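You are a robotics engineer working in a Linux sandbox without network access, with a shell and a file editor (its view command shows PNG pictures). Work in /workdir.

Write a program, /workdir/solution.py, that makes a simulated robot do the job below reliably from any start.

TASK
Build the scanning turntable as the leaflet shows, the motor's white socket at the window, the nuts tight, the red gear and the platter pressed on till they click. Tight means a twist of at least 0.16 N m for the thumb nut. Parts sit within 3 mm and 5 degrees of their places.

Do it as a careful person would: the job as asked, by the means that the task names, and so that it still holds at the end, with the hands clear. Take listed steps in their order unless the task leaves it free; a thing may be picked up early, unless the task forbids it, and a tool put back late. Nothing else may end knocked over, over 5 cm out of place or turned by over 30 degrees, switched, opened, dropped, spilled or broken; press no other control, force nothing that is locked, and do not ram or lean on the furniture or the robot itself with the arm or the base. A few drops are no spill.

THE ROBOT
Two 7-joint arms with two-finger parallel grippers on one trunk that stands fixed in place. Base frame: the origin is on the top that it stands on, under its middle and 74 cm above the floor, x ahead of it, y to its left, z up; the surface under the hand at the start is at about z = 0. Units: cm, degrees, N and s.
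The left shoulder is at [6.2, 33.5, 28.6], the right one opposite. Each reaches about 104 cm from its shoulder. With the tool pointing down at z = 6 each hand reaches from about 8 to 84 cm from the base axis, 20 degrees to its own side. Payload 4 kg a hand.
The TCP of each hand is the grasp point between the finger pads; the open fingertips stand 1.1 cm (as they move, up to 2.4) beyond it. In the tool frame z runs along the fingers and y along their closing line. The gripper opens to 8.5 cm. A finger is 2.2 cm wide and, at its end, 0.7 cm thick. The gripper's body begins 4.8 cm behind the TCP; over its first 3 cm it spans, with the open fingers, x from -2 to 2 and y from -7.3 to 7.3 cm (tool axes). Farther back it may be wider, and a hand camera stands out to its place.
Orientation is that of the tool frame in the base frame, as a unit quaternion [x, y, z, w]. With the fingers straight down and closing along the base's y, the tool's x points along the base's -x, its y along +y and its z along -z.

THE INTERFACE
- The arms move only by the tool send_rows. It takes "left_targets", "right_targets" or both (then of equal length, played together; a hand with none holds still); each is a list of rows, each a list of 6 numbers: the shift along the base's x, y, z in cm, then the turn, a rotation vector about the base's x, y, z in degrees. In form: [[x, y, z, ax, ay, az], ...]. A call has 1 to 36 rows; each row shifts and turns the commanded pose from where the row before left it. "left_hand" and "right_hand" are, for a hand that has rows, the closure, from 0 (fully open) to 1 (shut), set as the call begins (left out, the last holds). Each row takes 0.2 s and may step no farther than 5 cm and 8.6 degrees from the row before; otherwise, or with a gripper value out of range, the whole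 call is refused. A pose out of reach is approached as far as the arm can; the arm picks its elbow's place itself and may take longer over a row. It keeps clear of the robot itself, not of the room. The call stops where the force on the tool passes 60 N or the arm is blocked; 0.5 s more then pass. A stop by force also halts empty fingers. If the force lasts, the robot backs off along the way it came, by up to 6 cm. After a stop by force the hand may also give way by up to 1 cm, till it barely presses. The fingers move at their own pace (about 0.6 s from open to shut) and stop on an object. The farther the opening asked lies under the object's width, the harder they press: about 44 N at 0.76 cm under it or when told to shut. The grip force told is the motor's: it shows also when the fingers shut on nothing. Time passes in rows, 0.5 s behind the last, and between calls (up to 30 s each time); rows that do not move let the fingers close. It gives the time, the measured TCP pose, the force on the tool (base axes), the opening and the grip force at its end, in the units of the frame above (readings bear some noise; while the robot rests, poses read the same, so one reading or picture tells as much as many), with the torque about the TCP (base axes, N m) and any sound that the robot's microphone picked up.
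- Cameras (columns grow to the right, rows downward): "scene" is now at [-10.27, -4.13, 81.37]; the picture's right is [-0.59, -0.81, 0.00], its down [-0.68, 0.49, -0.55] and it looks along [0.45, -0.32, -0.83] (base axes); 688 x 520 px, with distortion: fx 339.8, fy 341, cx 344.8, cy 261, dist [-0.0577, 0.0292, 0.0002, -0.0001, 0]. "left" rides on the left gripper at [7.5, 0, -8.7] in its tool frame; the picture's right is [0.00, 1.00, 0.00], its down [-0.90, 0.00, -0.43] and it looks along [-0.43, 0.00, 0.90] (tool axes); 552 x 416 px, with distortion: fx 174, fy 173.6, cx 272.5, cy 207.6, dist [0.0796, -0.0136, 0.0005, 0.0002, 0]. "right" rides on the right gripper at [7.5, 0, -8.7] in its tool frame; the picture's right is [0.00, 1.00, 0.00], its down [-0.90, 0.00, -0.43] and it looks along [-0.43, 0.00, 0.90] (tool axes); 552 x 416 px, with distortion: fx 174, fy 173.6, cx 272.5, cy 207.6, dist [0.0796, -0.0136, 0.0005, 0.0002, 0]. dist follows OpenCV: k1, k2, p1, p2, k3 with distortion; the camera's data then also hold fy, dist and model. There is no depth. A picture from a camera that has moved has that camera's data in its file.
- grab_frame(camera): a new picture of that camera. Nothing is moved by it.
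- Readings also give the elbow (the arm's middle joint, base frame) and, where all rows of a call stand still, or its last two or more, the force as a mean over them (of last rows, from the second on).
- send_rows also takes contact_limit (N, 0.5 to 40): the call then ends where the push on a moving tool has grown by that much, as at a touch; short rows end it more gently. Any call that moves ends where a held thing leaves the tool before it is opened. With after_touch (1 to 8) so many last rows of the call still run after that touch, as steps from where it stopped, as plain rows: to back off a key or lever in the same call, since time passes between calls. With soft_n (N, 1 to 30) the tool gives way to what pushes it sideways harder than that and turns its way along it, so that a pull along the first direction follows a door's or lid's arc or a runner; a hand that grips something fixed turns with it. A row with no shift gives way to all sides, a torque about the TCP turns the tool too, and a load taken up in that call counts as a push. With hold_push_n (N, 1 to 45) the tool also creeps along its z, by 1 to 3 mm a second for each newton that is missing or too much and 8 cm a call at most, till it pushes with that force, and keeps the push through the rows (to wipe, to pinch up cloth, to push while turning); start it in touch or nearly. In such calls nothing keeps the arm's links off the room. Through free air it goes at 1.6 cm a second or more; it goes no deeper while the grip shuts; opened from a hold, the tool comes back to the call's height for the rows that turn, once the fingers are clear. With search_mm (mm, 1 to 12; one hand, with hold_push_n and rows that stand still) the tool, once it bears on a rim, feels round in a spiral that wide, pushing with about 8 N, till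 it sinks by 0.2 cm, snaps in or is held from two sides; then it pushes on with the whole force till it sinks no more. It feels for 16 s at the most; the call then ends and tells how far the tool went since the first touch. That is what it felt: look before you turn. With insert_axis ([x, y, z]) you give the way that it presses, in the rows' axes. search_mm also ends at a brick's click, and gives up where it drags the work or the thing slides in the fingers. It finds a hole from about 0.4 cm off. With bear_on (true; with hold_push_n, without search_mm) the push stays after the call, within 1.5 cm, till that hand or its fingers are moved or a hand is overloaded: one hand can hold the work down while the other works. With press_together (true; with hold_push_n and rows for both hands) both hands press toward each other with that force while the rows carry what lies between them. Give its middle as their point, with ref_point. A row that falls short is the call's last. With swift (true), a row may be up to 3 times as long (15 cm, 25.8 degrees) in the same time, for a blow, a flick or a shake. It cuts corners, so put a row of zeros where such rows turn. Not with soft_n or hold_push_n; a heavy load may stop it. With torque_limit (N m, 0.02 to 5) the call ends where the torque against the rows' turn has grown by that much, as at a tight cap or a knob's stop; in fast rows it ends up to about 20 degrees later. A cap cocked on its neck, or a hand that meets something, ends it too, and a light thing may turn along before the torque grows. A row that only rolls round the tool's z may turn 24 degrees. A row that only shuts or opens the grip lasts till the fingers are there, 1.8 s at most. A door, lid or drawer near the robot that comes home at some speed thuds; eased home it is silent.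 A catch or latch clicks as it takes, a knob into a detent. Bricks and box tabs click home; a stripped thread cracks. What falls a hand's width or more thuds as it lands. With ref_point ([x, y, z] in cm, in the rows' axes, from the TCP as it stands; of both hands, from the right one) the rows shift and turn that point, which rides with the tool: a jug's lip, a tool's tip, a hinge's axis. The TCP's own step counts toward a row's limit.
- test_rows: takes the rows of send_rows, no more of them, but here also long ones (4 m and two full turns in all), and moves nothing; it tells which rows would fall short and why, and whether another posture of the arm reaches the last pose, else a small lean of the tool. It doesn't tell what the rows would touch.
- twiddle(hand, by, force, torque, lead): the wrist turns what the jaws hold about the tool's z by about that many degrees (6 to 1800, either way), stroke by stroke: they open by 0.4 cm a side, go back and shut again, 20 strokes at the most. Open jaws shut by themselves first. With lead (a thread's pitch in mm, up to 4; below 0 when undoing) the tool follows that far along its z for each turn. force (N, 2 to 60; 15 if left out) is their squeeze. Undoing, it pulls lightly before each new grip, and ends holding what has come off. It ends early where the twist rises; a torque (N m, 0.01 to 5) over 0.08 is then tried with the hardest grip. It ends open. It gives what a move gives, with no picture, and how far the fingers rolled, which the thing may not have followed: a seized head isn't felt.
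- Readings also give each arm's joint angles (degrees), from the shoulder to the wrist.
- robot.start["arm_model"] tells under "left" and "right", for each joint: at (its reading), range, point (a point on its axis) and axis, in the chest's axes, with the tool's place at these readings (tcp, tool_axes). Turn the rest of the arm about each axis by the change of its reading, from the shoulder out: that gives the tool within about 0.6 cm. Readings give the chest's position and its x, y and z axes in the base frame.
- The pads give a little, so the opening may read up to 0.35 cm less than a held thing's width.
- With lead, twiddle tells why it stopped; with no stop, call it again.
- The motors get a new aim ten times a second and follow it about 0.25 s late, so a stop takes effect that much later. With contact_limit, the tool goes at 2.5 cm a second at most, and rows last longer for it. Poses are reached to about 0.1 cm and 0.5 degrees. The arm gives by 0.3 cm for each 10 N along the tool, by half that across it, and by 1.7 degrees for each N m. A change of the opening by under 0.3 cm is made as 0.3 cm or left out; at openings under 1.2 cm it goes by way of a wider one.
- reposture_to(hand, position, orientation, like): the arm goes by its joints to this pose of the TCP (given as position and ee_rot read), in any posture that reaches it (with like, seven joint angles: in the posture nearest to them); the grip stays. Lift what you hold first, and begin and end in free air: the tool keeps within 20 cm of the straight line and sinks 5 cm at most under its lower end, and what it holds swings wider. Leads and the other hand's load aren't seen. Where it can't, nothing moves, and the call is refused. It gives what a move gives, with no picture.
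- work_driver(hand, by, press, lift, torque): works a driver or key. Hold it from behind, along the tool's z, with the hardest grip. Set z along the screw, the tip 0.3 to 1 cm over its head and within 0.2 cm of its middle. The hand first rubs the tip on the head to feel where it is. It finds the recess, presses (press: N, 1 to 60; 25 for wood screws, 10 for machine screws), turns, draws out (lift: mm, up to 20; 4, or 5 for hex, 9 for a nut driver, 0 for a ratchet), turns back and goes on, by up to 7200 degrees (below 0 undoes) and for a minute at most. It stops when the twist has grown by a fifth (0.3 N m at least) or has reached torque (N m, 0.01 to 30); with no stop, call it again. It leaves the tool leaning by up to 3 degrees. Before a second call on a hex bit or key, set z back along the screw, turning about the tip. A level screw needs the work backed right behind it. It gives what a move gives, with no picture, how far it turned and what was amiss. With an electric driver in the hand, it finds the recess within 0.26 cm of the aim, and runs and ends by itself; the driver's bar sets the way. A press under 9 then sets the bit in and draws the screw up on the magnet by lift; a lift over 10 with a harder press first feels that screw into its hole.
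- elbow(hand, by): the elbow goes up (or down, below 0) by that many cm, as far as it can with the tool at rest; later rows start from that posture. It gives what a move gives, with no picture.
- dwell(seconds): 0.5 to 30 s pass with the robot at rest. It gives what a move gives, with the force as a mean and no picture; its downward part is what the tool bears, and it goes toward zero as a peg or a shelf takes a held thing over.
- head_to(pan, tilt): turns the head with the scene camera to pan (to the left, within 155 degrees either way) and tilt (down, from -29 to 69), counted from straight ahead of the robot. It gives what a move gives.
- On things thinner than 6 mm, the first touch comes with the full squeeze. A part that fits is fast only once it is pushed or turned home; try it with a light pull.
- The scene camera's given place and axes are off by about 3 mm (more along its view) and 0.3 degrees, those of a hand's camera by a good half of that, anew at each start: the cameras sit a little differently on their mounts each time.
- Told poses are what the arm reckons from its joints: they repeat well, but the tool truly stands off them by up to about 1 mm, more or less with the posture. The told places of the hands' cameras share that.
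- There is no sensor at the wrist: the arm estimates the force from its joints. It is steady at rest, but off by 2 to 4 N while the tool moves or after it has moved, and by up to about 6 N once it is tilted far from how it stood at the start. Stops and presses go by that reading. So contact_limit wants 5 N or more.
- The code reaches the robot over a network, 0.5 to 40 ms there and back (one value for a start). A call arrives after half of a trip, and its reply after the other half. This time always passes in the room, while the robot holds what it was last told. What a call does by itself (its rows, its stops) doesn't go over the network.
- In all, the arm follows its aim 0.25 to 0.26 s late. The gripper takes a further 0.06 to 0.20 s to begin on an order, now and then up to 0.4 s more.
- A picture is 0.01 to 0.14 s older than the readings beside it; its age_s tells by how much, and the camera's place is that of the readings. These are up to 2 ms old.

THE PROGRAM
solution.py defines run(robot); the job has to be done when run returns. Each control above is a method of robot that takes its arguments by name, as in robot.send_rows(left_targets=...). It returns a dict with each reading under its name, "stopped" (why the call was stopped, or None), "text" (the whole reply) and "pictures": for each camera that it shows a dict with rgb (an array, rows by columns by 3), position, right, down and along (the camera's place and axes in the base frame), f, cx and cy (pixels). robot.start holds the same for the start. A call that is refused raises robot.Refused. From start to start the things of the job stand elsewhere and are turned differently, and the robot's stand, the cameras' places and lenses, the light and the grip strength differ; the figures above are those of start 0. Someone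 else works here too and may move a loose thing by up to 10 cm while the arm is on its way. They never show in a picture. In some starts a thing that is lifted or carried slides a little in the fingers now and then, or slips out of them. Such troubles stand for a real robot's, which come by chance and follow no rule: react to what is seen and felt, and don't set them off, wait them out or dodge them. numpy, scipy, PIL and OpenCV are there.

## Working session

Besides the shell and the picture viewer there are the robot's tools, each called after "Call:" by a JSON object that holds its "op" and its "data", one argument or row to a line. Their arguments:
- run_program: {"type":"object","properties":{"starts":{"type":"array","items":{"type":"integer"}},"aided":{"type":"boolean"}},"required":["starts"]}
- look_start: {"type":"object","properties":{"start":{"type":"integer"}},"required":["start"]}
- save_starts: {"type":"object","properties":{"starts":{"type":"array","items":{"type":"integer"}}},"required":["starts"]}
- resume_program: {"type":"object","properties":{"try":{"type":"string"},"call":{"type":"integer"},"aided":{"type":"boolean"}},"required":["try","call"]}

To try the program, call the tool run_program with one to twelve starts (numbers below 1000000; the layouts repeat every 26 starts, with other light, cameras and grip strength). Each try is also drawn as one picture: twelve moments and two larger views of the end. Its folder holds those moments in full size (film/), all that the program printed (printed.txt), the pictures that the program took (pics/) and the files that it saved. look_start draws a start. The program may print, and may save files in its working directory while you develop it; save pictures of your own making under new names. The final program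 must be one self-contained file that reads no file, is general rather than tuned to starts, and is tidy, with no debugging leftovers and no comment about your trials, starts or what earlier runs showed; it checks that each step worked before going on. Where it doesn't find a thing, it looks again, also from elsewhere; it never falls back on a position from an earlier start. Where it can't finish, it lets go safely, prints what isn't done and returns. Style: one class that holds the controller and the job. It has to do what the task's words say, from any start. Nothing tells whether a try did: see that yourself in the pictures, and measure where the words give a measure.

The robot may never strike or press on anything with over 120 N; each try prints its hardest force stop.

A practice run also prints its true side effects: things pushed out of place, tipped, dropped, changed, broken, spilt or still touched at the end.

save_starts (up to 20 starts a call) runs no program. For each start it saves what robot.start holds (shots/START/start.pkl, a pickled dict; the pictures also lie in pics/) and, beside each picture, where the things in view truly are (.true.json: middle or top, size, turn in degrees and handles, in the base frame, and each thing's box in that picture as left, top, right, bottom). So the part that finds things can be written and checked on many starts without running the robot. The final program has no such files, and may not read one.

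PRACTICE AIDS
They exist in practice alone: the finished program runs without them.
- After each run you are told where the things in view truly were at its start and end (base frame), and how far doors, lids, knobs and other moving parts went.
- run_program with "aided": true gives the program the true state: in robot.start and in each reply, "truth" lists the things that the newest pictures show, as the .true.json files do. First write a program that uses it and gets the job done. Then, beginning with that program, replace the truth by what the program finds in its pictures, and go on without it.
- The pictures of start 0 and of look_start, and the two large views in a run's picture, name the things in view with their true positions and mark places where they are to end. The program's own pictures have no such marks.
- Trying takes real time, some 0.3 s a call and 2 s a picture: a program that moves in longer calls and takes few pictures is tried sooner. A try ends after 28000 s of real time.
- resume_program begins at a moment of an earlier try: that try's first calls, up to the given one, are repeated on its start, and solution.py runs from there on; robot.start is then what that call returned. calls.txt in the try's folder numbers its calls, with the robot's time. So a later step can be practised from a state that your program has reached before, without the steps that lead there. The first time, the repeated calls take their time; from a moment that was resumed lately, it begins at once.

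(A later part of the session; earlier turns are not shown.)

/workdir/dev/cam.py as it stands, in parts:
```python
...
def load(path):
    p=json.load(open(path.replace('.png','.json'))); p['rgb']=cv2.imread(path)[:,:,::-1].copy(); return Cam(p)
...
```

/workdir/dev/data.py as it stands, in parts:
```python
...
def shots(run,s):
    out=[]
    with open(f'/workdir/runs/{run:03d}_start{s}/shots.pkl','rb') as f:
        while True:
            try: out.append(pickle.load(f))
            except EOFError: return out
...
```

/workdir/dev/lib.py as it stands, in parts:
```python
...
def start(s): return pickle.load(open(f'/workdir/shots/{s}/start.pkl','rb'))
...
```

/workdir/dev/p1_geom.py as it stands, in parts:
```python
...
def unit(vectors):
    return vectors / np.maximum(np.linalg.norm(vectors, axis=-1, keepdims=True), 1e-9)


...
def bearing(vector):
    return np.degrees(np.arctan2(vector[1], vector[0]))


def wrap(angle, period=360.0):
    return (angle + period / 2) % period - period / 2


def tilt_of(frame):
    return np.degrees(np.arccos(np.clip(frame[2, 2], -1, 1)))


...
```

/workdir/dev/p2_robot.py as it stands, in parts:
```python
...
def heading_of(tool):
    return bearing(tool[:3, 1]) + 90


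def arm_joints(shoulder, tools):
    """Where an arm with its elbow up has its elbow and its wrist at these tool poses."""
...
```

```bash
cd /workdir/dev; sed -n 300,600p p7_job.py; cat lib.py devrun.py data.py
```

```text
        else:
            outward = bearing(centre - self.shoulders[self.hand])
            views = self.look_round(centre, outward + np.array([-120, 0, 120]), 10 - RADII[part.kind] / 2)
        known = [SimpleNamespace(kind="base", frame=self.base)] + [other for other in self.loose if other is not part]
        found = find_parts(part.kind, 1, views, self.wood, self.board, shift(*centre), np.array([2.5, 2.5]), known)
        if not found:
            raise RuntimeError(f"the {part.kind} is no longer where it was seen")
        part.frame = found[0].frame
        self.note("inspect", kind=part.kind, score=found[0].score, colour=found[0].colour, frame=part.frame)
        if part.kind in TEETH:
            part.frame = to_tooth(part.kind, part.frame, views)[0]
        if part.kind == "motor":
            part.frame, lead = to_socket(part.frame, views)
            self.note("socket", lead=lead, yaw=bearing(part.frame[:3, 0]))

    # ------------------------------------------------------------ handling

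    def seats(self, kind, post):
        """The poses in which a part may sit at its place."""
        def yaw(*key):
            return bearing(self.mounted[key].frame[:3, 0])

        phase = 0
        if kind == "planet":
            phase = planet_phase(post, yaw("sun", None))
        if kind == "ring":
            phase = ring_phase(np.array([yaw("planet", index) for index in range(3)]))
        place = self.base @ shift(*(POSTS[post] if post is not None else (0, 0, 0))) @ shift(z=SEATS[kind].home)
        return np.array([place @ turn(z=phase + angle) for angle in np.arange(0, 360, SEATS[kind].step)])

    def best_seat(self, kind, post, hold):
        """The seat that suits a part held so, or None."""
        seats, width = self.seats(kind, post), GRIPS[kind][0]
        tools = shift(z=SEATS[kind].release - SEATS[kind].home) @ seats @ hold
        inward = (unit(self.base[:2, 3] - tools[:, :2, 3]) * tools[:, :2, 0]).sum(1)
        order = self.rank(tools, (width, width + 0.9), self.obstacles(self.base), -0.3 * inward * (post is not None))
        return seats[order[0]] if order else None

    def grip_for_seat(self, part, post):
        """A hold by which the part can go straight to its seat, or None."""
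        width = GRIPS[part.kind][0]
        for lean in (0, -6, 6, -12, 12, -18, 18) if tilt_of(part.frame) < 45 else ():
            options = holds(part.kind, lean, 0.3)
            for index in self.rank(part.frame @ options, (width, width + 1.4), self.obstacles(part.frame, part))[:8]:
                if self.best_seat(part.kind, post, options[index]) is not None:
                    return options[index]
        return None

    def free_spot(self, kind, attitude, hold, near, without=None):
        """A pose on a free part of the board at which a part held so can be laid in this attitude, or None."""
        width, room = GRIPS[kind][0], RADII[kind] + 2
        obstacles = self.obstacles(self.board, without)
        places = grid(self.board, *BOARD_HALF - room - 1, 2.0).reshape(-1, 3)
        places = places[distance(obstacles, places + np.array([0.5, 1.2])[:, None, None] * UP).min(0) > room]
        cost = np.linalg.norm(places - near, axis=1) + 2 * abs(np.linalg.norm(places - self.shoulders[self.hand], axis=1) - 58)
        for place in places[np.argsort(cost)][:60:3]:
            goals = np.array([lying(kind, place, turn(z=yaw) @ attitude, BOARD_TOP) for yaw in range(0, 360, 15)])
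            order = self.rank(goals @ hold, (width, width + 1.4), obstacles)
            if order:
                return goals[order[0]]
        return None

    def lay_anew(self, part):
        """Takes a part as it lies and lays it upright within easy reach; one upside down goes on its side first."""
        kind, width = part.kind, GRIPS[part.kind][0]
        flipped = tilt_of(part.frame) > 110
        up = shift(z=HEIGHTS[kind]) @ turn(x=180) if flipped else np.eye(4)
        for lean in (50, -50, 55, -55, 60, -60) if tilt_of(part.frame) > 60 else sorted(range(-55, 56, 5), key=abs):
            options = up @ holds(kind, lean, 0.5)
            for index in self.rank(part.frame @ options, (width, width + 1.4), self.obstacles(part.frame, part))[:3]:
                hold = options[index]
                attitude = turn(*hold[:3, 1] * 90 * np.sign(-lean)) if flipped else np.eye(4)
                if flipped and (attitude @ hold)[2, 2] > 0:
                    attitude = inverse(attitude)
                goal = self.free_spot(kind, attitude, hold, part.frame[:3, 3], part)
                if goal is not None:
                    self.note("relay", lean=lean, pick=part.frame @ hold, put=goal @ hold)
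                    self.take(part, hold)
                    return self.lay_down(goal)
        raise RuntimeError(f"the {kind} lies where the hand can't take it")

    def take(self, part, hold):
        """Grips a part and lifts it."""
        kind, width, tool = part.kind, GRIPS[part.kind][0], part.frame @ hold
        self.go(shift(z=HEIGHTS[kind] - GRIPS[kind][1] + 1.5) @ tool, width + 1.4)
        view = self.look()
        score, frame = align(SHAPES[kind], part.frame, [view], 0.6)
        self.note("last look", kind=kind, score=score, moved=difference(part.frame, frame)[:2])
        if score < 0.4 * LOOKS[kind][2] or apart(frame, part.frame) > 0.45:
            raise RuntimeError(f"the {kind} is no longer where it was seen")
        self.slide(shift(z=0.15) @ tool, contact_limit=9)
        if self.tool()[2, 3] > tool[2, 3] + 0.45:
            raise RuntimeError(f"the fingers met something on their way down to the {kind}")
        self.settle(tool)
        frame = inverse(self.tool()) @ part.frame
        self.stay(1, 0.0)
        self.stay(1)
        self.note("grip", kind=kind, gap=self.reading("finger_gap"), off=frame[:3, 3] - inverse(hold)[:3, 3])
        if abs(self.reading("finger_gap") - width) > 0.3:
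            self.stay(1, width + 1.4)
            raise RuntimeError(f"the fingers did not close properly on the {kind}")
        self.loose = [other for other in self.loose if other is not part]
        self.held = SimpleNamespace(kind=kind, frame=shift(*(frame - inverse(hold))[:3, 3] * (1, 0, 1)) @ inverse(hold))
        self.slide(shift(z=2.0) @ self.tool())

    def let_go(self):
        """Opens the fingers a little; gives the part, posed in the robot's frame."""
        part, self.held = self.in_hand(), None
        self.stay(1, GRIPS[part.kind][0] + 0.9)
        self.stay(1)
        return part

    def lay_down(self, goal):
        """Sets the held part down at a pose on the board."""
        tool = goal @ inverse(self.held.frame)
        self.go(shift(z=1.5) @ tool)
        self.slide(shift(z=-0.1) @ tool, contact_limit=5)
        self.loose.append(self.let_go())
        self.rise()
        return self.loose[-1]

    def fetch(self, kind, post):
        """Takes the nearest part of a kind so that it can go to its seat."""
        parts = [part for part in self.loose if part.kind == kind]
        if not parts:
            raise RuntimeError(f"no {kind} is to be seen")
        part = min(parts, key=lambda part: apart(part.frame, self.base) + tilt_of(part.frame))
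        for _ in range(4):
            self.inspect(part)
            hold = self.grip_for_seat(part, post)
            if hold is not None:
                return self.take(part, hold)
            part = self.lay_anew(part)
        raise RuntimeError(f"the {kind} won't lie so that it can be mounted")

    # ------------------------------------------------------------ mounting

    def aim(self, post):
        """Looks at the base and the held part; gives the seat for the part."""
        view = self.look()
        self.track_held(view)
        self.track_base([view])
        if self.held.kind in ("planet", "ring"):
            self.track_gears([view])
        seat = self.best_seat(self.held.kind, post, inverse(self.held.frame))
        if seat is None:
            raise RuntimeError(f"the {self.held.kind} can't be brought to its seat as it is held")
        return seat

    def foot_height(self):
        return self.in_hand().frame[2, 3] - self.base[2, 3]

    def insert(self, post):
        """Brings the held part over its seat and lowers it there."""
        kind, levels = self.held.kind, SEATS[self.held.kind]

        def tool_at(height):
            return at_height(seat, self.base[2, 3] + height) @ inverse(self.held.frame)

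        seat = self.best_seat(kind, post, inverse(self.held.frame))
        if seat is None:
            raise RuntimeError(f"the {kind} can't be brought to its seat as it is held")
        tool = self.raised(tool_at(12.0))
        back = unit(tool[:3, 0] * (1, 1, 0)) * (3 if kind == "platter" else 0)
        self.go(shift(*(self.base[:3, 3] - (tool @ self.lens)[:3, 3] - back)[:2]) @ tool)
        seat = self.aim(post)
        if kind != "platter":
            self.go(tool_at(9.8))
            seat = self.aim(post)
        self.go(tool_at(9.8)) if kind == "platter" else self.settle(tool_at(9.5))
        outward = shift(*unit(seat[:3, 3] - self.base[:3, 3])[:2] * 0.2 * (kind == "planet"))
        if levels.meets < 8.5:
            self.slide(outward @ tool_at(levels.meets + 0.6), contact_limit=8)
        if self.foot_height() < levels.meets + 0.9:
            self.settle(outward @ tool_at(levels.meets + 0.25))
            if kind == "planet":
                self.slide(outward @ tool_at(6.4), contact_limit=6)
                if self.foot_height() < 6.55:
                    self.settle(tool_at(6.35))
            self.slide(tool_at(levels.release - 0.1), contact_limit=7)
        self.note("lowered", kind=kind, foot=self.foot_height(), off=difference(seat, self.in_hand().frame)[:2], force=self.reading("contact_force"))
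        if self.foot_height() > levels.entered:
            self.stay(5, hold_push_n=10, search_mm=3, insert_axis=[0, 0, -1])
            self.note("searched", foot=self.foot_height(), off=difference(seat, self.in_hand().frame)[:2], text=self.state["text"][-400:])
        if self.foot_height() > levels.entered:
            raise RuntimeError(f"the {kind} did not go onto its seat")
        if kind == "bearing":
            self.slide(shift(z=levels.home - self.foot_height()) @ self.tool(), contact_limit=22)
            self.note("pushed", foot=self.foot_height(), force=self.reading("contact_force"))
        return seat

    def press(self, top, gap, force):
        """Presses with the fingertips on a point; gives how far above it they end, and whether it clicked."""
        tools = [pointing_down(top + fingertip(gap) * UP, heading) for heading in range(0, 360, 15)]
        order = self.rank(shift(z=0.2) @ np.array(tools), (gap,), self.obstacles(self.base))
        if not order:
            raise RuntimeError("the fingers can't get at the part to press it")
        tool = tools[order[0]]
        self.go(self.raised(tool), gap)
        self.settle(self.raised(tool))
        self.slide(shift(z=-0.3) @ tool, contact_limit=8)
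        first, clicked = self.tool()[2, 3] - tool[2, 3], False
        for _ in range(4):
            before = self.tool()[2, 3]
            self.stay(10, hold_push_n=force)
            clicked |= bool(self.state.get("heard"))
            self.note("press", first=first, now=self.tool()[2, 3] - tool[2, 3], heard=self.state.get("heard"), force=self.reading("contact_force"))
            if clicked or self.tool()[2, 3] > before - 0.3:
                break
        left = self.tool()[2, 3] - tool[2, 3]
        self.slide(shift(z=1.0) @ self.tool())
        return left, clicked

    def screw_on(self, seat):
        """Runs the nut that stands on its post down and tightens it."""
        grip = seat @ holds("nut", 0, 0)[0] @ shift(z=-0.25)
        self.slide(pointing_down(grip[:3, 3] + (self.foot - SEATS["nut"].home) * UP, heading_of(self.tool())))
        start = self.tool()[2, 3]
        for _ in range(6):
            self.state = self.robot.twiddle(hand=self.hand, by=900, force=15, torque=0.2, lead=1.25)
            self.note("twiddle", sunk=start - self.tool()[2, 3], stopped=self.state["stopped"], rolled=self.state.get("fingers rolled"), joints=self.reading("joint angles"), moment=self.reading("moment"))
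            if self.state["stopped"]:
                break
        self.stay(1, 0.0)
        self.stay(1)
        rest = self.reading("moment")[2]
        for _ in range(6):
            self.send([[0, 0, 0, 0, 0, -1.0]] * 4, hold_push_n=12)
            self.note("tighten", twist=self.reading("moment")[2] - rest, rest=rest, heard=self.state.get("heard"))
            if self.reading("moment")[2] - rest > 0.26:
                break
        self.stay(1, 3.4)
        self.stay(1)
        self.rise()
        self.state = self.robot.elbow(hand=self.hand, by=20)

    def confirm(self, kind, seat):
        """Looks at a part that has been mounted; gives its pose."""
        centre = centre_of(kind, seat)
        inward = bearing(self.base[:3, 3] - centre + 0.01)
        views = self.look_round(centre, inward + np.array([-70, 70]), 5)
        others = placed(self.base, self.assembly())
        fits = [refine(SHAPES[kind], shift(z=lift) @ seat, views, (0.2, 0.2, 0.3, 4, 4, 2 * (kind in REPEATS)), others)
                for lift in np.arange(0, max(SEATS[kind].meets - SEATS[kind].home, 1) + 0.3, 0.5)]
        frame, score, _ = max(fits, key=lambda fit: fit[1])
        self.note("confirm", kind=kind, score=score / LOOKS[kind][2], off=difference(seat, frame))
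        return frame

    def mount(self, kind, post):
        """Mounts one part, trying again where a step goes wrong."""
        for attempt in range(3):
            try:
                if attempt:
                    self.recover(attempt)
                if not self.held:
                    self.fetch(kind, post)
                seat = self.insert(post)
                self.foot = self.foot_height()
                self.let_go()
                top = transform(seat, HEIGHTS[kind] * UP)
                if kind in ("sun", "platter"):
                    self.press(top, 0.0, 40)
                if kind == "bearing":
                    self.press(top, 1.2, 40)
                if kind == "nut":
                    self.screw_on(seat)
                self.confirm(kind, seat)
                self.mounted[kind, post] = SimpleNamespace(kind=kind, frame=inverse(self.base) @ seat)
                return
            except (RuntimeError, self.robot.Refused) as trouble:
                print(f"{kind}: {trouble}")
        raise RuntimeError(f"the {kind} could not be mounted")

    def recover(self, attempt):
        self.rise()
        if not self.held:
            self.survey(wide=attempt > 1)

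    def note(self, *args, **values):
        pass

    def run(self):
        steps = [(kind, post) for kind in SEATS for post in (range(3) if COUNTS[kind] == 3 else [None])]
        try:
            self.get_ready()
            self.survey()
            for kind, post in steps:
                self.mount(kind, post)
        except (RuntimeError, self.robot.Refused) as trouble:
            print(f"Stopped: {trouble}. Not done: {', '.join(step[0] for step in steps if step not in self.mounted)}.")
        self.rise()


def run(robot):
    TurntableBuilder(robot).run()
# loads the program's parts into one namespace
import glob,json,pickle
def source(): return ''.join(open(f).read() for f in sorted(glob.glob('/workdir/dev/p[0-9]_*.py')))
for _f in sorted(glob.glob('/workdir/dev/p[0-9]_*.py')): exec(compile(open(_f).read(),_f,'exec'))
def mkview(p):
    u,_,vt=np.linalg.svd(np.array([p['right'],p['down'],p['along']],float).T)
    return SimpleNamespace(pose=pose(p['position'],u@vt),focus=np.array([p['f'],p['fy']]),centre=np.array([p['cx'],p['cy']]),dist=np.array(p['dist']),rgb=np.float32(p['rgb']))
def loadview(path):
    p=json.load(open(path[:-4]+'.json')); p['rgb']=cv2.imread(path)[:,:,::-1]; return mkview(p)
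def start(s): return pickle.load(open(f'/workdir/shots/{s}/start.pkl','rb'))
def save(path,rgb,k=1):
    rgb=np.clip(rgb,0,255).astype('u1')
    if k!=1: rgb=cv2.resize(rgb,None,fx=k,fy=k,interpolation=cv2.INTER_CUBIC)
    cv2.imwrite(path,rgb[:,:,::-1])
# development wrapper: logs notes, snapshots and states
import sys,time; sys.path.insert(0,'/workdir/dev')
from lib import *
import traceback
def fmt(v):
    if isinstance(v,np.ndarray) and v.shape==(4,4): return f"[{v[0,3]:.2f} {v[1,3]:.2f} {v[2,3]:.2f} yaw{bearing(v[:3,0]):.1f} tilt{tilt_of(v):.0f}]"
    if isinstance(v,(np.ndarray,list,tuple)): return '['+' '.join(f'{x:.2f}' for x in v)+']'
    if isinstance(v,(float,np.floating)): return f'{v:.2f}'
    return str(v)
class Dev(TurntableBuilder):
    STOP=None
    def __init__(s,robot):
        super().__init__(robot); s.shots=[]; s.f=open('notes.txt','w')
    def note(s,tag,**k):
        s.f.write(f"{s.state['time']:.0f} #{len(s.shots)-1} {tag} "+' '.join(f'{a}={fmt(b)}' for a,b in k.items())+'\n'); s.f.flush()
    def snapshot(s):
        r=s.robot.grab_frame(camera=s.hand); p=r['pictures'][s.hand]
        q=dict(p); q['rgb']=cv2.imencode('.png',np.uint8(p['rgb']))[1]
        st={k:v for k,v in vars(s).items() if k in('board','wood','base','correction','loose','mounted','held','pegs')}
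        who=[f.name for f in traceback.extract_stack()[-6:-1]]
        s.shots.append(1)
        with open('shots.pkl','ab') as f: pickle.dump(dict(pic=q,tool=s.tool(),gap=s.reading('finger_gap'),truth=r.get('truth'),time=s.state['time'],who=who,joints=s.reading('joint angles'),**st),f)
        return p,s.tool(),s.reading('finger_gap')
    def send(s,rows,gap=None,**o):
        try: super().send(rows,gap,**o)
        finally:
            st=s.state['stopped']
            if (st and 'contact_limit' not in o and 'search_mm' not in o) or s.state.get('heard'): s.note('EVENT',stopped=st,heard=s.state.get('heard'),tool=s.tool(),force=s.reading('contact_force'))
    def survey(s,**k):
        try: super().survey(**k)
        finally: s.note('survey',found=' '.join(f"{p.kind[:3]}{p.score:.1f}/{p.colour:.1f}" for p in s.loose if hasattr(p,'colour')),corr=difference(np.eye(4),s.correction),base=s.base)
    def mount(s,kind,post):
        if s.STOP==kind: raise RuntimeError('dev stop')
        s.note('=== '+kind,post=post,cpu=time.process_time())
        super().mount(kind,post)
    def recover(s,attempt):
        s.note('TROUBLE',attempt=attempt,tb=getattr(s,'last',None)); super().recover(attempt)
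def run(robot,stop=None):
    d=Dev(robot); d.STOP=stop; d.run(); d.note('end')
from lib import *
STARTS=[29,34,47,32,38,44,46,45]
def data(s,run='015'):
    d=pickle.load(open(f'/workdir/runs/{run}_start{s}/log.pkl','rb'))
    files=[f for f in sorted(glob.glob(f'/workdir/runs/{run}_start{s}/pics/*_right.png')) if '/000_' not in f]
    assert len(files)==len(d['log'])
    for f,e in zip(files,d['log']): e['file']=f
    return d
def picture(path):
    p=json.load(open(path[:-4]+'.json')); p['rgb']=cv2.imread(path)[:,:,::-1]; return p
def view_of(e,mount=np.eye(4)): return make_view(picture(e['file']),e['tool'],e['gap'],mount)
KIND={'turntable base':'base','turntable motor':'motor','nylon spacer':'spacer','planet bearing':'bearing','planet gear':'planet','ring gear':'ring','gear bridge':'bridge','sun gear':'sun','thumb nut':'nut','platter':'platter','turntable platter':'platter'}
def true_pose(t):
    k=KIND[t['name']]; T=shift(*t['centre'][:2],t['foot_top_z'][0])@turn(z=t['yaw'])
    if k=='motor': T=T@shift(y=.3)
    if k=='bridge': T=T@shift(y=-.94)
    return T
def overlay(view,shape,frame,half,K,others=(),draw=True,gain=1):
    c=project(view,transform(frame,[0,0,max(s.high for s in shape)/2]))
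    M=np.array([[K,0,half*K-c[0]*K],[0,K,half*K-c[1]*K]],float)
    im=np.clip(cv2.warpAffine(view.rgb*(0.6+.4*view.clear[...,None])*gain,M,(int(2*half*K),)*2,flags=cv2.INTER_CUBIC),0,255).astype('u1')
    if draw:
        p,a=edges_seen(placed(frame,shape),view,others)
        for q in project(view,p)@M[:,:2].T+M[:,2]: cv2.circle(im,tuple(np.int32(q*4+.5)),3,(0,255,255),-1,cv2.LINE_AA,2)
    return im
def sheet(path,ims,cols):
    ims=list(ims)
    while len(ims)%cols: ims.append(ims[0]*0)
    save(path,np.vstack([np.hstack(ims[i:i+cols]) for i in range(0,len(ims),cols)]))
def label(im,t):
    im=np.ascontiguousarray(im); cv2.putText(im,t,(3,14),0,.45,(255,0,255),1,cv2.LINE_AA); return im
def shots(run,s):
    out=[]
    with open(f'/workdir/runs/{run:03d}_start{s}/shots.pkl','rb') as f:
        while True:
            try: out.append(pickle.load(f))
            except EOFError: return out
def sv(e,mount=None):
    p=dict(e['pic']); p['rgb']=cv2.imdecode(p['rgb'],1)
    return make_view(p,e['tool'],e['gap'],e['correction'] if mount is None else mount)
np.set_printoptions(linewidth=200,suppress=True)
```

```bash
cd /workdir; ls runs | tail; ls runs/016_start55 | head -20; cat runs/016_start55/notes.txt; cat runs/016_start55/printed.txt; echo; cat runs/016_start64/notes.txt; cat runs/016_start64/printed.txt
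```

```text
015_start29
015_start32
015_start34
015_start38
015_start44
015_start45
015_start46
015_start47
016_start55
016_start64
calls.txt
film
film.png
notes.txt
pics
printed.txt
shots.pkl
solution.py
50 #13 base score=0.57 moved=[0.01 -0.00 0.07]
50 #13 survey found=pla1.3/1.0 rin1.0/0.8 bri1.1/0.7 mot1.2/0.9 sun1.2/0.8 pla1.1/0.9 pla1.2/0.8 pla1.0/0.9 nut1.2/0.9 nut1.1/0.9 nut0.8/0.7 bea1.0/0.8 bea1.0/0.8 bea1.0/0.9 spa1.1/0.9 spa1.0/0.9 spa1.0/0.9 corr=[-0.01 0.03 0.13 -0.14 -0.14 -0.02] base=[45.32 -17.63 1.20 yaw-1.4 tilt0]
50 #13 === motor post=None cpu=19.89
74 #17 inspect kind=motor score=1.17 colour=0.95 frame=[32.53 -29.28 1.20 yaw-1.5 tilt0]
74 #17 socket lead=0.19 yaw=88.49
74 #17 relay lean=5 pick=[31.58 -29.26 6.18 yaw-1.5 tilt175] put=[16.82 -11.34 6.18 yaw60.0 tilt175]
76 #18 last look kind=motor score=0.55 moved=[0.00 0.00]
84 #18 grip kind=motor gap=4.20 off=[0.00 0.01 -0.01]
101 #22 inspect kind=motor score=1.21 colour=0.89 frame=[17.35 -10.45 1.20 yaw59.8 tilt0]
101 #22 socket lead=0.25 yaw=149.79
101 #22 relay lean=5 pick=[16.88 -11.27 6.18 yaw59.8 tilt175] put=[16.82 -11.34 6.18 yaw60.0 tilt175]
105 #23 last look kind=motor score=0.56 moved=[0.00 0.00]
112 #23 grip kind=motor gap=4.20 off=[0.05 -0.03 -0.00]
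131 #27 inspect kind=motor score=1.14 colour=0.89 frame=[17.23 -10.65 1.20 yaw59.8 tilt0]
131 #27 socket lead=0.19 yaw=149.78
131 #27 relay lean=5 pick=[16.75 -11.47 6.18 yaw59.8 tilt175] put=[17.05 -11.44 6.18 yaw75.0 tilt175]
134 #28 last look kind=motor score=0.53 moved=[0.00 0.00]
141 #28 grip kind=motor gap=4.20 off=[0.04 -0.04 -0.02]
157 #32 inspect kind=motor score=1.31 colour=0.93 frame=[17.32 -10.65 1.20 yaw74.8 tilt0]
157 #32 socket lead=0.11 yaw=164.82
157 #32 relay lean=5 pick=[17.07 -11.57 6.18 yaw74.8 tilt175] put=[17.05 -11.44 6.18 yaw75.0 tilt175]
159 #33 last look kind=motor score=0.57 moved=[0.00 0.00]
166 #33 grip kind=motor gap=4.20 off=[-0.02 -0.00 0.02]
175 #33 TROUBLE attempt=1 tb=None
191 #43 base score=0.56 moved=[0.01 0.00 0.08]
191 #43 survey found=pla1.3/1.0 rin1.0/0.8 bri1.1/0.7 mot1.4/1.0 sun1.1/0.8 pla1.2/0.9 pla1.2/0.9 pla1.1/0.8 nut1.2/0.9 nut1.1/1.0 nut0.8/0.6 bea1.1/0.9 bea1.1/0.8 bea1.0/0.8 spa1.1/0.9 spa1.0/0.9 spa0.9/0.9 corr=[-0.01 0.03 0.13 -0.14 -0.14 -0.02] base=[45.33 -17.62 1.20 yaw-1.3 tilt0]
212 #47 inspect kind=motor score=1.21 colour=0.94 frame=[17.38 -10.59 1.20 yaw75.3 tilt0]
212 #47 socket lead=0.14 yaw=165.29
212 #47 relay lean=5 pick=[17.14 -11.51 6.18 yaw75.3 tilt175] put=[17.05 -11.44 6.18 yaw75.0 tilt175]
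214 #48 last look kind=motor score=0.60 moved=[0.00 -0.10]
222 #48 grip kind=motor gap=4.20 off=[-0.06 -0.03 0.05]
239 #52 inspect kind=motor score=1.20 colour=0.93 frame=[17.36 -10.57 1.20 yaw75.1 tilt0]
239 #52 socket lead=0.13 yaw=165.09
239 #52 relay lean=5 pick=[17.11 -11.49 6.18 yaw75.1 tilt175] put=[17.05 -11.44 6.18 yaw75.0 tilt175]
241 #53 last look kind=motor score=0.57 moved=[0.00 0.00]
248 #53 grip kind=motor gap=4.20 off=[-0.00 0.03 0.04]
265 #57 inspect kind=motor score=1.19 colour=0.93 frame=[17.31 -10.56 1.20 yaw74.8 tilt0]
265 #57 socket lead=0.14 yaw=164.80
265 #57 relay lean=5 pick=[17.06 -11.47 6.18 yaw74.8 tilt175] put=[17.05 -11.44 6.18 yaw75.0 tilt175]
267 #58 last look kind=motor score=0.58 moved=[0.00 0.00]
274 #58 grip kind=motor gap=4.20 off=[-0.04 -0.11 -0.03]
291 #62 inspect kind=motor score=1.34 colour=0.92 frame=[17.42 -10.43 1.20 yaw75.1 tilt0]
291 #62 socket lead=0.13 yaw=165.13
291 #62 relay lean=5 pick=[17.18 -11.34 6.18 yaw75.1 tilt175] put=[17.05 -11.44 6.18 yaw75.0 tilt175]
293 #63 last look kind=motor score=0.58 moved=[0.00 0.00]
300 #63 grip kind=motor gap=4.20 off=[0.05 -0.02 0.01]
308 #63 TROUBLE attempt=2 tb=None
339 #81 base score=0.58 moved=[0.01 -0.02 -0.21]
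339 #81 survey found=pla1.3/1.0 rin1.0/0.8 bri1.1/0.7 mot1.2/0.9 sun1.2/0.8 pla1.2/0.9 pla1.1/0.9 pla1.1/0.9 nut1.2/0.9 nut1.2/0.9 nut0.9/0.8 bea1.0/0.9 bea1.1/0.8 bea1.0/0.9 spa1.1/0.9 spa1.1/0.9 spa1.0/0.9 corr=[-0.01 0.03 0.13 -0.14 -0.14 -0.02] base=[45.34 -17.64 1.20 yaw-1.5 tilt0]
354 #81 end 
motor: the motor won't lie so that it can be mounted
motor: the motor won't lie so that it can be mounted
motor: the arm fell short of its aim (None)
Stopped: the motor could not be mounted. Not done: motor, sun, spacer, spacer, spacer, bearing, bearing, bearing, planet, planet, planet, ring, bridge, nut, nut, nut, platter.

50 #13 base score=0.51 moved=[0.03 0.00 -0.32]
50 #13 survey found=pla1.1/1.0 rin1.0/0.8 bri0.9/0.7 mot0.5/1.0 sun1.2/0.8 pla1.1/0.9 pla1.0/0.9 pla1.0/1.0 nut1.1/0.9 nut0.9/0.9 nut1.0/0.8 bea1.0/0.8 bea1.0/0.9 bea1.0/0.9 spa1.0/0.9 spa0.9/0.9 spa0.8/0.9 corr=[0.18 -0.17 -0.22 -0.28 0.18 -0.67] base=[37.00 -6.47 1.20 yaw137.0 tilt0]
50 #13 === motor post=None cpu=17.16
73 #17 inspect kind=motor score=1.00 colour=0.92 frame=[54.20 -6.27 1.20 yaw46.8 tilt0]
73 #17 socket lead=0.16 yaw=-133.17
77 #18 last look kind=motor score=0.57 moved=[0.10 0.00]
84 #18 grip kind=motor gap=4.20 off=[-0.01 -0.05 0.06]
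89 #19 held kind=motor score=0.68 moved=[0.07 0.16 0.01 -0.00 -0.32 -0.00]
89 #19 base score=0.54 moved=[-0.09 0.05 -0.20]
91 #20 held kind=motor score=0.65 moved=[-0.01 0.02 0.00 0.00 -0.17 0.00]
91 #20 base score=0.53 moved=[0.07 -0.08 -0.28]
100 #20 lowered kind=motor foot=1.21 off=[-0.00 -0.04] force=[0.30 -0.50 -0.20]
106 #22 confirm kind=motor score=1.11 off=[0.02 0.15 0.12 0.63 -0.88 0.72]
106 #22 === sun post=None cpu=19.02
111 #25 inspect kind=sun score=1.00 colour=0.87 frame=[49.30 -10.46 1.20 yaw0.0 tilt0]
114 #26 last look kind=sun score=0.57 moved=[0.00 -0.10]
119 #26 grip kind=sun gap=1.55 off=[0.01 -0.03 0.04]
123 #27 held kind=sun score=0.83 moved=[0.05 0.12 0.00 0.00 0.06 0.00]
123 #27 base score=0.63 moved=[-0.09 0.11 0.63]
125 #28 held kind=sun score=0.74 moved=[0.02 0.03 0.00 -0.00 -0.01 -0.00]
125 #28 base score=0.55 moved=[0.11 -0.09 -0.25]
132 #28 lowered kind=sun foot=5.27 off=[0.00 -0.01] force=[0.00 -1.10 2.00]
142 #28 EVENT stopped=None heard=snap tool=[36.99 -6.41 11.47 yaw29.8 tilt180] force=[-6.00 -7.30 39.60]
142 #28 press first=0.01 now=-0.10 heard=snap force=[-6.00 -7.30 39.60]
146 #30 confirm kind=sun score=0.87 off=[-0.02 0.04 -0.16 -1.27 0.26 -0.00]
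146 #30 === spacer post=0 cpu=20.29
151 #33 inspect kind=spacer score=0.92 colour=0.93 frame=[29.42 3.94 1.60 yaw0.0 tilt0]
154 #34 last look kind=spacer score=0.36 moved=[0.20 -0.10]
159 #34 grip kind=spacer gap=1.40 off=[0.04 0.06 -0.06]
163 #35 held kind=spacer score=0.45 moved=[0.13 0.14 0.00 0.00 -0.00 0.00]
163 #35 base score=0.59 moved=[-0.14 -0.03 0.13]
164 #36 held kind=spacer score=0.64 moved=[-0.09 -0.00 -0.00 0.00 0.04 -0.00]
164 #36 base score=0.57 moved=[0.10 0.06 -0.13]
172 #36 lowered kind=spacer foot=4.94 off=[0.06 -0.05] force=[1.00 -0.20 0.00]
177 #38 confirm kind=spacer score=1.19 off=[0.00 0.02 -0.13 -1.53 0.21 0.00]
177 #38 === spacer post=1 cpu=21.95
183 #41 inspect kind=spacer score=1.02 colour=0.93 frame=[32.72 7.40 1.60 yaw0.0 tilt0]
186 #42 last look kind=spacer score=0.41 moved=[0.10 0.00]
191 #42 grip kind=spacer gap=1.35 off=[0.07 -0.03 -0.02]
196 #43 held kind=spacer score=0.22 moved=[-0.00 0.13 -0.00 0.00 -0.03 0.00]
196 #43 base score=0.58 moved=[-0.05 -0.01 0.16]
198 #44 held kind=spacer score=0.26 moved=[-0.02 0.01 -0.00 0.00 -0.03 0.00]
198 #44 base score=0.56 moved=[0.01 0.04 -0.17]
205 #44 lowered kind=spacer foot=4.94 off=[-0.02 0.03] force=[1.70 -0.20 -1.00]
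210 #46 confirm kind=spacer score=1.02 off=[0.00 0.03 0.17 -1.32 -0.40 -0.00]
210 #46 === spacer post=2 cpu=23.73
217 #49 inspect kind=spacer score=0.98 colour=0.93 frame=[36.01 10.95 1.60 yaw0.0 tilt0]
220 #50 last look kind=spacer score=0.40 moved=[0.10 -0.10]
226 #50 grip kind=spacer gap=1.35 off=[-0.05 0.00 -0.01]
230 #50 EVENT stopped=stopped in row 3 (right hand): the held thing left the tool; the commanded pose is now the measured one heard=None tool=[35.19 8.31 14.40 yaw38.1 tilt180] force=[1.60 0.20 -0.90]
230 #50 TROUBLE attempt=1 tb=None
247 #60 base score=0.45 moved=[-0.01 -0.01 0.29]
247 #60 survey found=pla1.1/1.0 rin1.0/0.8 bri0.8/0.7 pla1.0/0.9 pla1.0/0.9 pla0.9/1.0 nut0.8/0.9 nut0.9/0.9 nut1.0/0.8 bea0.9/0.9 bea0.9/0.9 bea0.9/0.9 spa0.8/0.6 corr=[0.18 -0.17 -0.22 -0.28 0.18 -0.67] base=[36.92 -6.44 1.20 yaw137.2 tilt0]
265 #63 inspect kind=spacer score=0.98 colour=0.53 frame=[31.60 0.02 1.20 yaw0.0 tilt0]
265 #63 TROUBLE attempt=2 tb=None
298 #81 base score=0.46 moved=[-0.02 0.10 -0.16]
298 #81 survey found=pla1.1/1.0 rin1.0/0.7 bri0.9/0.7 pla1.1/0.9 pla1.1/0.9 pla1.0/0.9 nut1.0/0.9 nut1.0/0.8 nut0.9/0.8 bea0.9/0.9 bea0.8/0.8 bea0.8/0.9 spa1.0/0.6 corr=[0.18 -0.17 -0.22 -0.28 0.18 -0.67] base=[36.90 -6.34 1.20 yaw137.0 tilt0]
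313 #81 end 
spacer: the spacer slipped out of the fingers
spacer: the spacer lies where the hand can't take it
spacer: the arm fell short of its aim (None)
Stopped: the spacer could not be mounted. Not done: spacer, bearing, bearing, bearing, planet, planet, planet, ring, bridge, nut, nut, nut, platter.
```

View /workdir/start0/pics/000_scene.png

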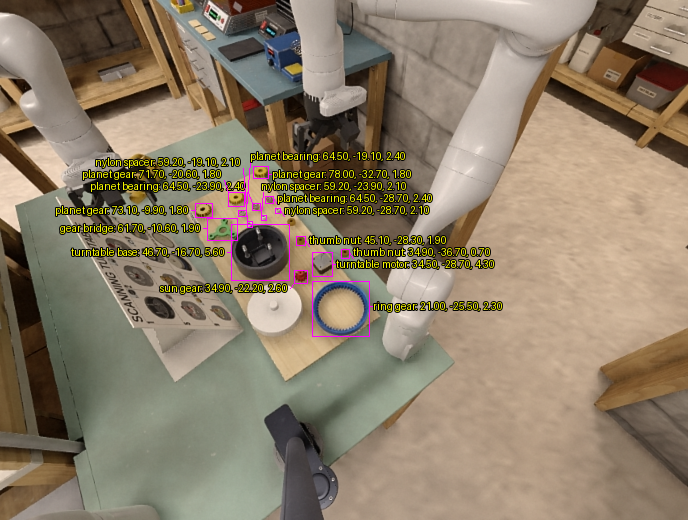

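```bash
cd /workdir/dev; cat > t13.py <<'E'
from data import *
s=start(0); 
for j in s['arm_model']['right']['joints'] if 'joints' in s['arm_model']['right'] else [s['arm_model']['right']]: print(j)
sh=np.array([6,-33,28.6])
for st in (55,):
  for i,e in enumerate(shots(16,st)):
    if i<24 or i>62:
        T=e['tool']; el,wr=arm_joints(sh,T); fo=unit(wr-el); bend=np.degrees(np.arccos(T[:3,2]@fo))
        off=T[:3,3]-sh
        print(i,f"t{e['time']:.0f} r{np.hypot(*off[:2]):.0f} a{bearing(off):.0f} z{T[2,3]:.0f} roll{wrap(heading_of(T)-bearing(off)):.0f} tilt{180-tilt_of(T):.0f} bend{bend:.0f}",np.round(e['joints']).astype(int))
E
python3 t13.py; tail -5 ../runs/016_start55/calls.txt; tail -5 ../runs/016_start64/calls.txt
```

```text
{'at': [112.18, -37.92, 75.63, 98.36, 36.57, 91.91, 141.21], 'range': [[-175.0, 175.0], [-126.0, 126.0], [-175.0, 175.0], [2.0, 145.0], [-175.0, 175.0], [-117.0, 117.0], [-175.0, 175.0]], 'point': [[6.0, -33.0, -12.83], [6.5, -32.8, 0.0], [11.97, -44.53, 16.6], [16.52, -56.11, 33.58], [32.46, -42.71, 34.71], [40.72, -36.09, 35.09], [40.75, -36.05, 18.35]], 'axis': [[0.0, 0.0, 1.0], [-0.926, -0.3775, 0.0], [-0.232, 0.569, -0.7889], [-0.5183, 0.614, 0.5953], [-0.7807, -0.6239, -0.0362], [-0.6243, 0.7812, -0.0002], [-0.0024, -0.0016, 1.0]], 'slides': [False, False, False, False, False, False, False], 'tcp': [40.78, -36.03, 4.14], 'tool_axes': [[-1.0, 0.0028, -0.0024], [0.0028, 1.0, 0.0016], [0.0024, 0.0016, -1.0]]}
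0 t24 r16 a32 z18 roll-144 tilt0 bend48 [  10  -11  -18  142   -4   48 -136]
1 t25 r28 a17 z18 roll-120 tilt0 bend47 [   6    7  -13  126    2   47 -122]
2 t27 r41 a11 z18 roll-115 tilt0 bend54 [   5   22   -8  104    4   54 -119]
3 t28 r55 a8 z18 roll-113 tilt0 bend66 [   3   39   -8   75    5   66 -116]
4 t30 r69 a6 z18 roll-111 tilt0 bend92 [   4   63   -5   26    4   92 -112]
5 t31 r69 a19 z18 roll-97 tilt0 bend94 [ 18  64  -6  22   6  94 -98]
6 t33 r56 a24 z18 roll-97 tilt0 bend67 [  18   40  -11   72    8   68 -103]
7 t35 r43 a33 z18 roll-100 tilt0 bend55 [  22   26  -15  100    8   56 -107]
8 t36 r33 a47 z18 roll-117 tilt0 bend49 [  33   14  -17  118    6   49 -124]
9 t38 r25 a72 z18 roll-135 tilt0 bend46 [  47    4  -26  130    3   46 -137]
10 t41 r42 a22 z16 roll-115 tilt0 bend51 [  16   25   -8  104    4   51 -119]
11 t45 r42 a21 z14 roll0 tilt0 bend48 [ -5  32 -38 104  25  52 -23]
12 t48 r42 a21 z16 roll115 tilt0 bend50 [-20  44 -69 103  45  66  73]
13 t50 r44 a12 z15 roll114 tilt1 bend52 [-26  47 -66  98  46  67  73]
14 t68 r31 a11 z14 roll105 tilt0 bend38 [-39  34 -71 125  42  52  58]
15 t69 r21 a-7 z14 roll125 tilt0 bend34 [-74  29 -87 140  42  47  73]
16 t72 r21 a-21 z14 roll40 tilt0 bend34 [-80  11 -64 140  16  36  22]
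17 t74 r28 a2 z14 roll19 tilt0 bend37 [-40  21 -53 128  26  42 -10]
18 t76 r26 a8 z11 roll-10 tilt5 bend36 [-28  23 -45 131  24  40 -36]
19 t94 r20 a88 z14 roll-20 tilt0 bend34 [ 25  13 -71 141  21  37 -45]
20 t98 r20 a87 z14 roll-127 tilt0 bend33 [  44    5  -44  142    6   34 -133]
21 t99 r25 a60 z14 roll-91 tilt0 bend36 [  26   14  -39  133   14   37 -107]
22 t101 r33 a75 z14 roll-87 tilt0 bend40 [  44   23  -40  121   22   43 -111]
23 t105 r24 a63 z11 roll-4 tilt5 bend36 [ 15  30 -64 133  36  45 -46]
63 t293 r24 a63 z11 roll12 tilt5 bend35 [ 10  56 -93 133  58  72 -62]
64 t312 r18 a-85 z18 roll141 tilt0 bend47 [-130   72 -134  139   44  102   35]
65 t314 r17 a-44 z18 roll100 tilt0 bend48 [-107   55 -122  139   44   81   17]
66 t315 r29 a-24 z18 roll73 tilt0 bend47 [-81  50 -99 123  51  76   9]
67 t316 r43 a-17 z18 roll69 tilt0 bend55 [-61  56 -87 100  56  82  17]
68 t318 r58 a-13 z18 roll66 tilt0 bend70 [-41  64 -79  67  61  91  30]
69 t320 r69 a-9 z18 roll33 tilt0 bend91 [-19  70 -69  26  63  99  19]
70 t321 r68 a4 z18 roll17 tilt0 bend89 [ -8  70 -69  29  62  98   1]
71 t324 r54 a5 z18 roll17 tilt0 bend66 [-27  59 -76  75  57  86 -21]
72 t326 r39 a7 z18 roll17 tilt0 bend52 [-41  50 -85 106  52  76 -34]
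73 t327 r25 a14 z18 roll0 tilt1 bend46 [-52  38 -97 129  43  64 -55]
74 t329 r17 a49 z18 roll-83 tilt0 bend47 [ -62   16 -120  140   18   50 -106]
75 t330 r16 a95 z18 roll-143 tilt0 bend47 [ -59   10 -152  141    7   48 -146]
76 t332 r27 a95 z18 roll-134 tilt0 bend47 [ -58   -8 -144  126   -7   48 -120]
77 t334 r29 a67 z18 roll-105 tilt0 bend47 [ -81  -11 -137  124  -11   49  -88]
78 t335 r38 a45 z18 roll-86 tilt0 bend52 [-108  -23 -138  109  -19   55  -63]
79 t336 r48 a33 z18 roll-68 tilt0 bend59 [-126  -34 -142   91  -22   63  -46]
80 t338 r60 a24 z18 roll-50 tilt0 bend73 [-144  -48 -148   61  -24   77  -34]
81 t339 r73 a18 z18 roll-32 tilt12 bend78 [-153  -62 -144   32  -27   80  -24]
269 337.9 s send_rows
270 337.9 s grab_frame
271 339.2 s send_rows
272 339.2 s grab_frame
273 353.5 s send_rows
256 296.2 s send_rows
257 296.3 s grab_frame
258 297.6 s send_rows
259 297.7 s grab_frame
260 312.9 s send_rows
```

```bash
cd /workdir/dev; grep -n "grab_frame" -A3 gather.py exp.py base.py | head -40; ls ../runs; grep -h -i -o "heard[^,]*" -r ../runs/0*/printed.txt | sort | uniq -c | sort -rn | head; python3 -c "
from lib import *
s=start(0); print(s.keys()); print(s['pictures']['right'].keys())
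import json; print(json.load(open(glob.glob('/workdir/shots/3/pics/*scene.true.json')[0])))
" | cut -c1-2500
```

```text
gather.py:18:        r=s.robot.grab_frame(camera=s.hand); p=dict(r['pictures'][s.hand]); del p['rgb']
gather.py-19-        s.log.append(dict(tag=tag,tool=s.tool(),gap=s.state[s.hand+'_finger_gap'],truth=r.get('truth'),joints=s.state[s.hand+'_joint angles'],time=s.state['time'],**k)); return r
gather.py-20-    def spot(s,over,z,lean=-10):
gather.py-21-        sh=s.sh[s.hand]; best=None; now=wrap(heading_of(s.tool())-bearing(s.tool()[:3,3]-sh))
--
exp.py:41:        t=s.r.grab_frame(camera='scene').get('truth',[])
exp.py-42-        for x in t:
exp.py-43-            if any(n in x['name'] for n in names): print('   T',x['name'],x['centre'],x['yaw'],x['tilt'],x['foot_top_z'])
exp.py-44-C=np.array([46.83,-16.62])
--
base.py:26:    def shot(s,c): return s.r.grab_frame(camera=c)
003_start0
004_start0
005_start0
006_start0
007_start0
008_start0
009_start0
010_start0
011_start0
012_start0
013_start0
014_start0
014_start12
014_start2
014_start20
014_start3
014_start5
014_start7
014_start9
015_start29
015_start32
015_start34
015_start38
015_start44
015_start45
015_start46
015_start47
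016_start55
016_start64
      1 heard: snap'] {'heard': 'snap'}
      1 heard': 'snap'}
dict_keys(['stopped', 'text', 'time', 'left_position', 'left_ee_rot', 'left_contact_force', 'left_moment', 'left_finger_gap', 'left_finger_force', 'left_joint angles', 'left_elbow', 'right_position', 'right_ee_rot', 'right_contact_force', 'right_moment', 'right_finger_gap', 'right_finger_force', 'right_joint angles', 'right_elbow', 'chest position', 'chest axes', 'head pan, tilt', 'pictures', 'arm_model'])
dict_keys(['position', 'right', 'down', 'along', 'f', 'cx', 'cy', 'fy', 'dist', 'model', 'age_s', 'rgb'])
{'time_s': 0.0, 'things': [{'name': 'turntable base', 'centre': [45.3, -17.7, 5.6], 'size': [15.0, 15.0, 8.8], 'yaw': -2.0, 'tilt': 0, 'foot_top_z': [1.2, 10.0], 'box': [249, 212, 308, 268]}, {'name': 'turntable motor', 'centre': [32.8, -29.3, 4.3], 'size': [4.2, 4.8, 6.2], 'yaw': 88.0, 'tilt': 0, 'foot_top_z': [1.2, 7.4], 'box': [331, 245, 351, 269]}, {'name': 'nylon spacer', 'centre': [57.5, -30.0, 2.1], 'size': [1.4, 1.4, 1.0], 'yaw': -2.0, 'tilt': 0, 'foot_top_z': [1.6, 2.6], 'box': [297, 196, 302, 202]}, {'name': 'planet bearing', 'centre': [62.8, -30.1, 2.4], 'size': [2.2, 2.2, 0.7], 'yaw': -2.0, 'tilt': 0, 'foot_top_z': [2.0, 2.7], 'box': [288, 184, 295, 190]}, {'name': 'planet gear', 'centre': [79.0, -27.3, 1.5], 'size': [5.0, 4.9, 1.2], 'yaw': -69.0, 'tilt': 22, 'foot_top_z': [-0.3, 3.2], 'box': [253, 158, 269, 168]}, {'name': 'nylon spacer', 'centre': [57.6, -25.2, 2.1], 'size': [1.4, 1.4, 1.0], 'yaw': -2.0, 'tilt': 0, 'foot_top_z': [1.6, 2.6], 'box': [282, 202, 287, 208]}, {'name': 'planet bearing', 'centre': [62.9, -25.3, 2.4], 'size': [2.2, 2.2, 0.7], 'yaw': -2.0, 'tilt': 0, 'foot_top_z': [2.0, 2.7], 'box': [273, 190, 281, 197]}, {'name': 'planet gear', 'centre': [69.6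, -24.5, 1.8], 'size': [5.0, 4.9, 1.2], 'yaw': 159.0, 'tilt': 0, 'foot_top_z': [1.2, 2.4], 'box': [257, 176, 274, 189]}, {'name': 'nylon spacer', 'centre': [57.7, -20.4, 2.1], 'size': [1.4, 1.4, 1.0], 'yaw': -2.0, 'tilt': 0, 'foot_top_z': [1.6, 2.6], 'box': [267, 209, 273, 215]}, {'name': 'planet bearing', 'centre': [63.0, -20.5, 2.4], 'size': [2.2, 2.2, 0.7], 'yaw': -2.0, 'tilt': 0, 'foot_top_z': [2.0, 2.7], 'box': [259, 196, 266, 203]}, {'name': 'planet gear', 'centre': [77.7, -9.8, 1.8], 'size': [5.0, 4.9, 1.2], 'yaw': -99.0, 'tilt': 0, 'foot_top_z': [1.2, 2.4], 'box': [204, 178, 221, 192]}, {'name': 'ring gear', 'centre': [21.0, -27.9, 2.3], 'size': [14.2, 14.2, 2.1], 'yaw': 4.0, 'tilt': 0, 'foot_top_z': [1.2, 3.3], 'box': [332, 268, 389, 322]}, {'name': 'gear bridge', 'centre': [60.5, -11.9, 1.9], 'size': [8.5, 7.6, 1.3], 'yaw': -2.0, 'tilt': 0, 'foot_top_z': [1.2, 2.5], 'box': [227, 203, 256, 225]}, {'name': 'sun gear', 'centre': [33.4, -22.8, 2.6], 'size': [3.5, 3.5, 2.7], 'yaw': -2.0, 'tilt': 0, 'foot_top_z': [1.2, 3.9], 'box': [312, 262, 325, 274]}, {'name': 'thumb nut', 'centre': [39.0, -30.5, 1.9], 'size': [2.4, 2.4, 1.4], 'yaw': -2.0, 'tilt': 0, 'foot_top_z': [1.2, 2.6], 'box': [327, 236, 337, 245]}, {'name': 'thumb nut', 'centre': [45.0, -34.9, 1.2], 'size': [2.4, 2.
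```

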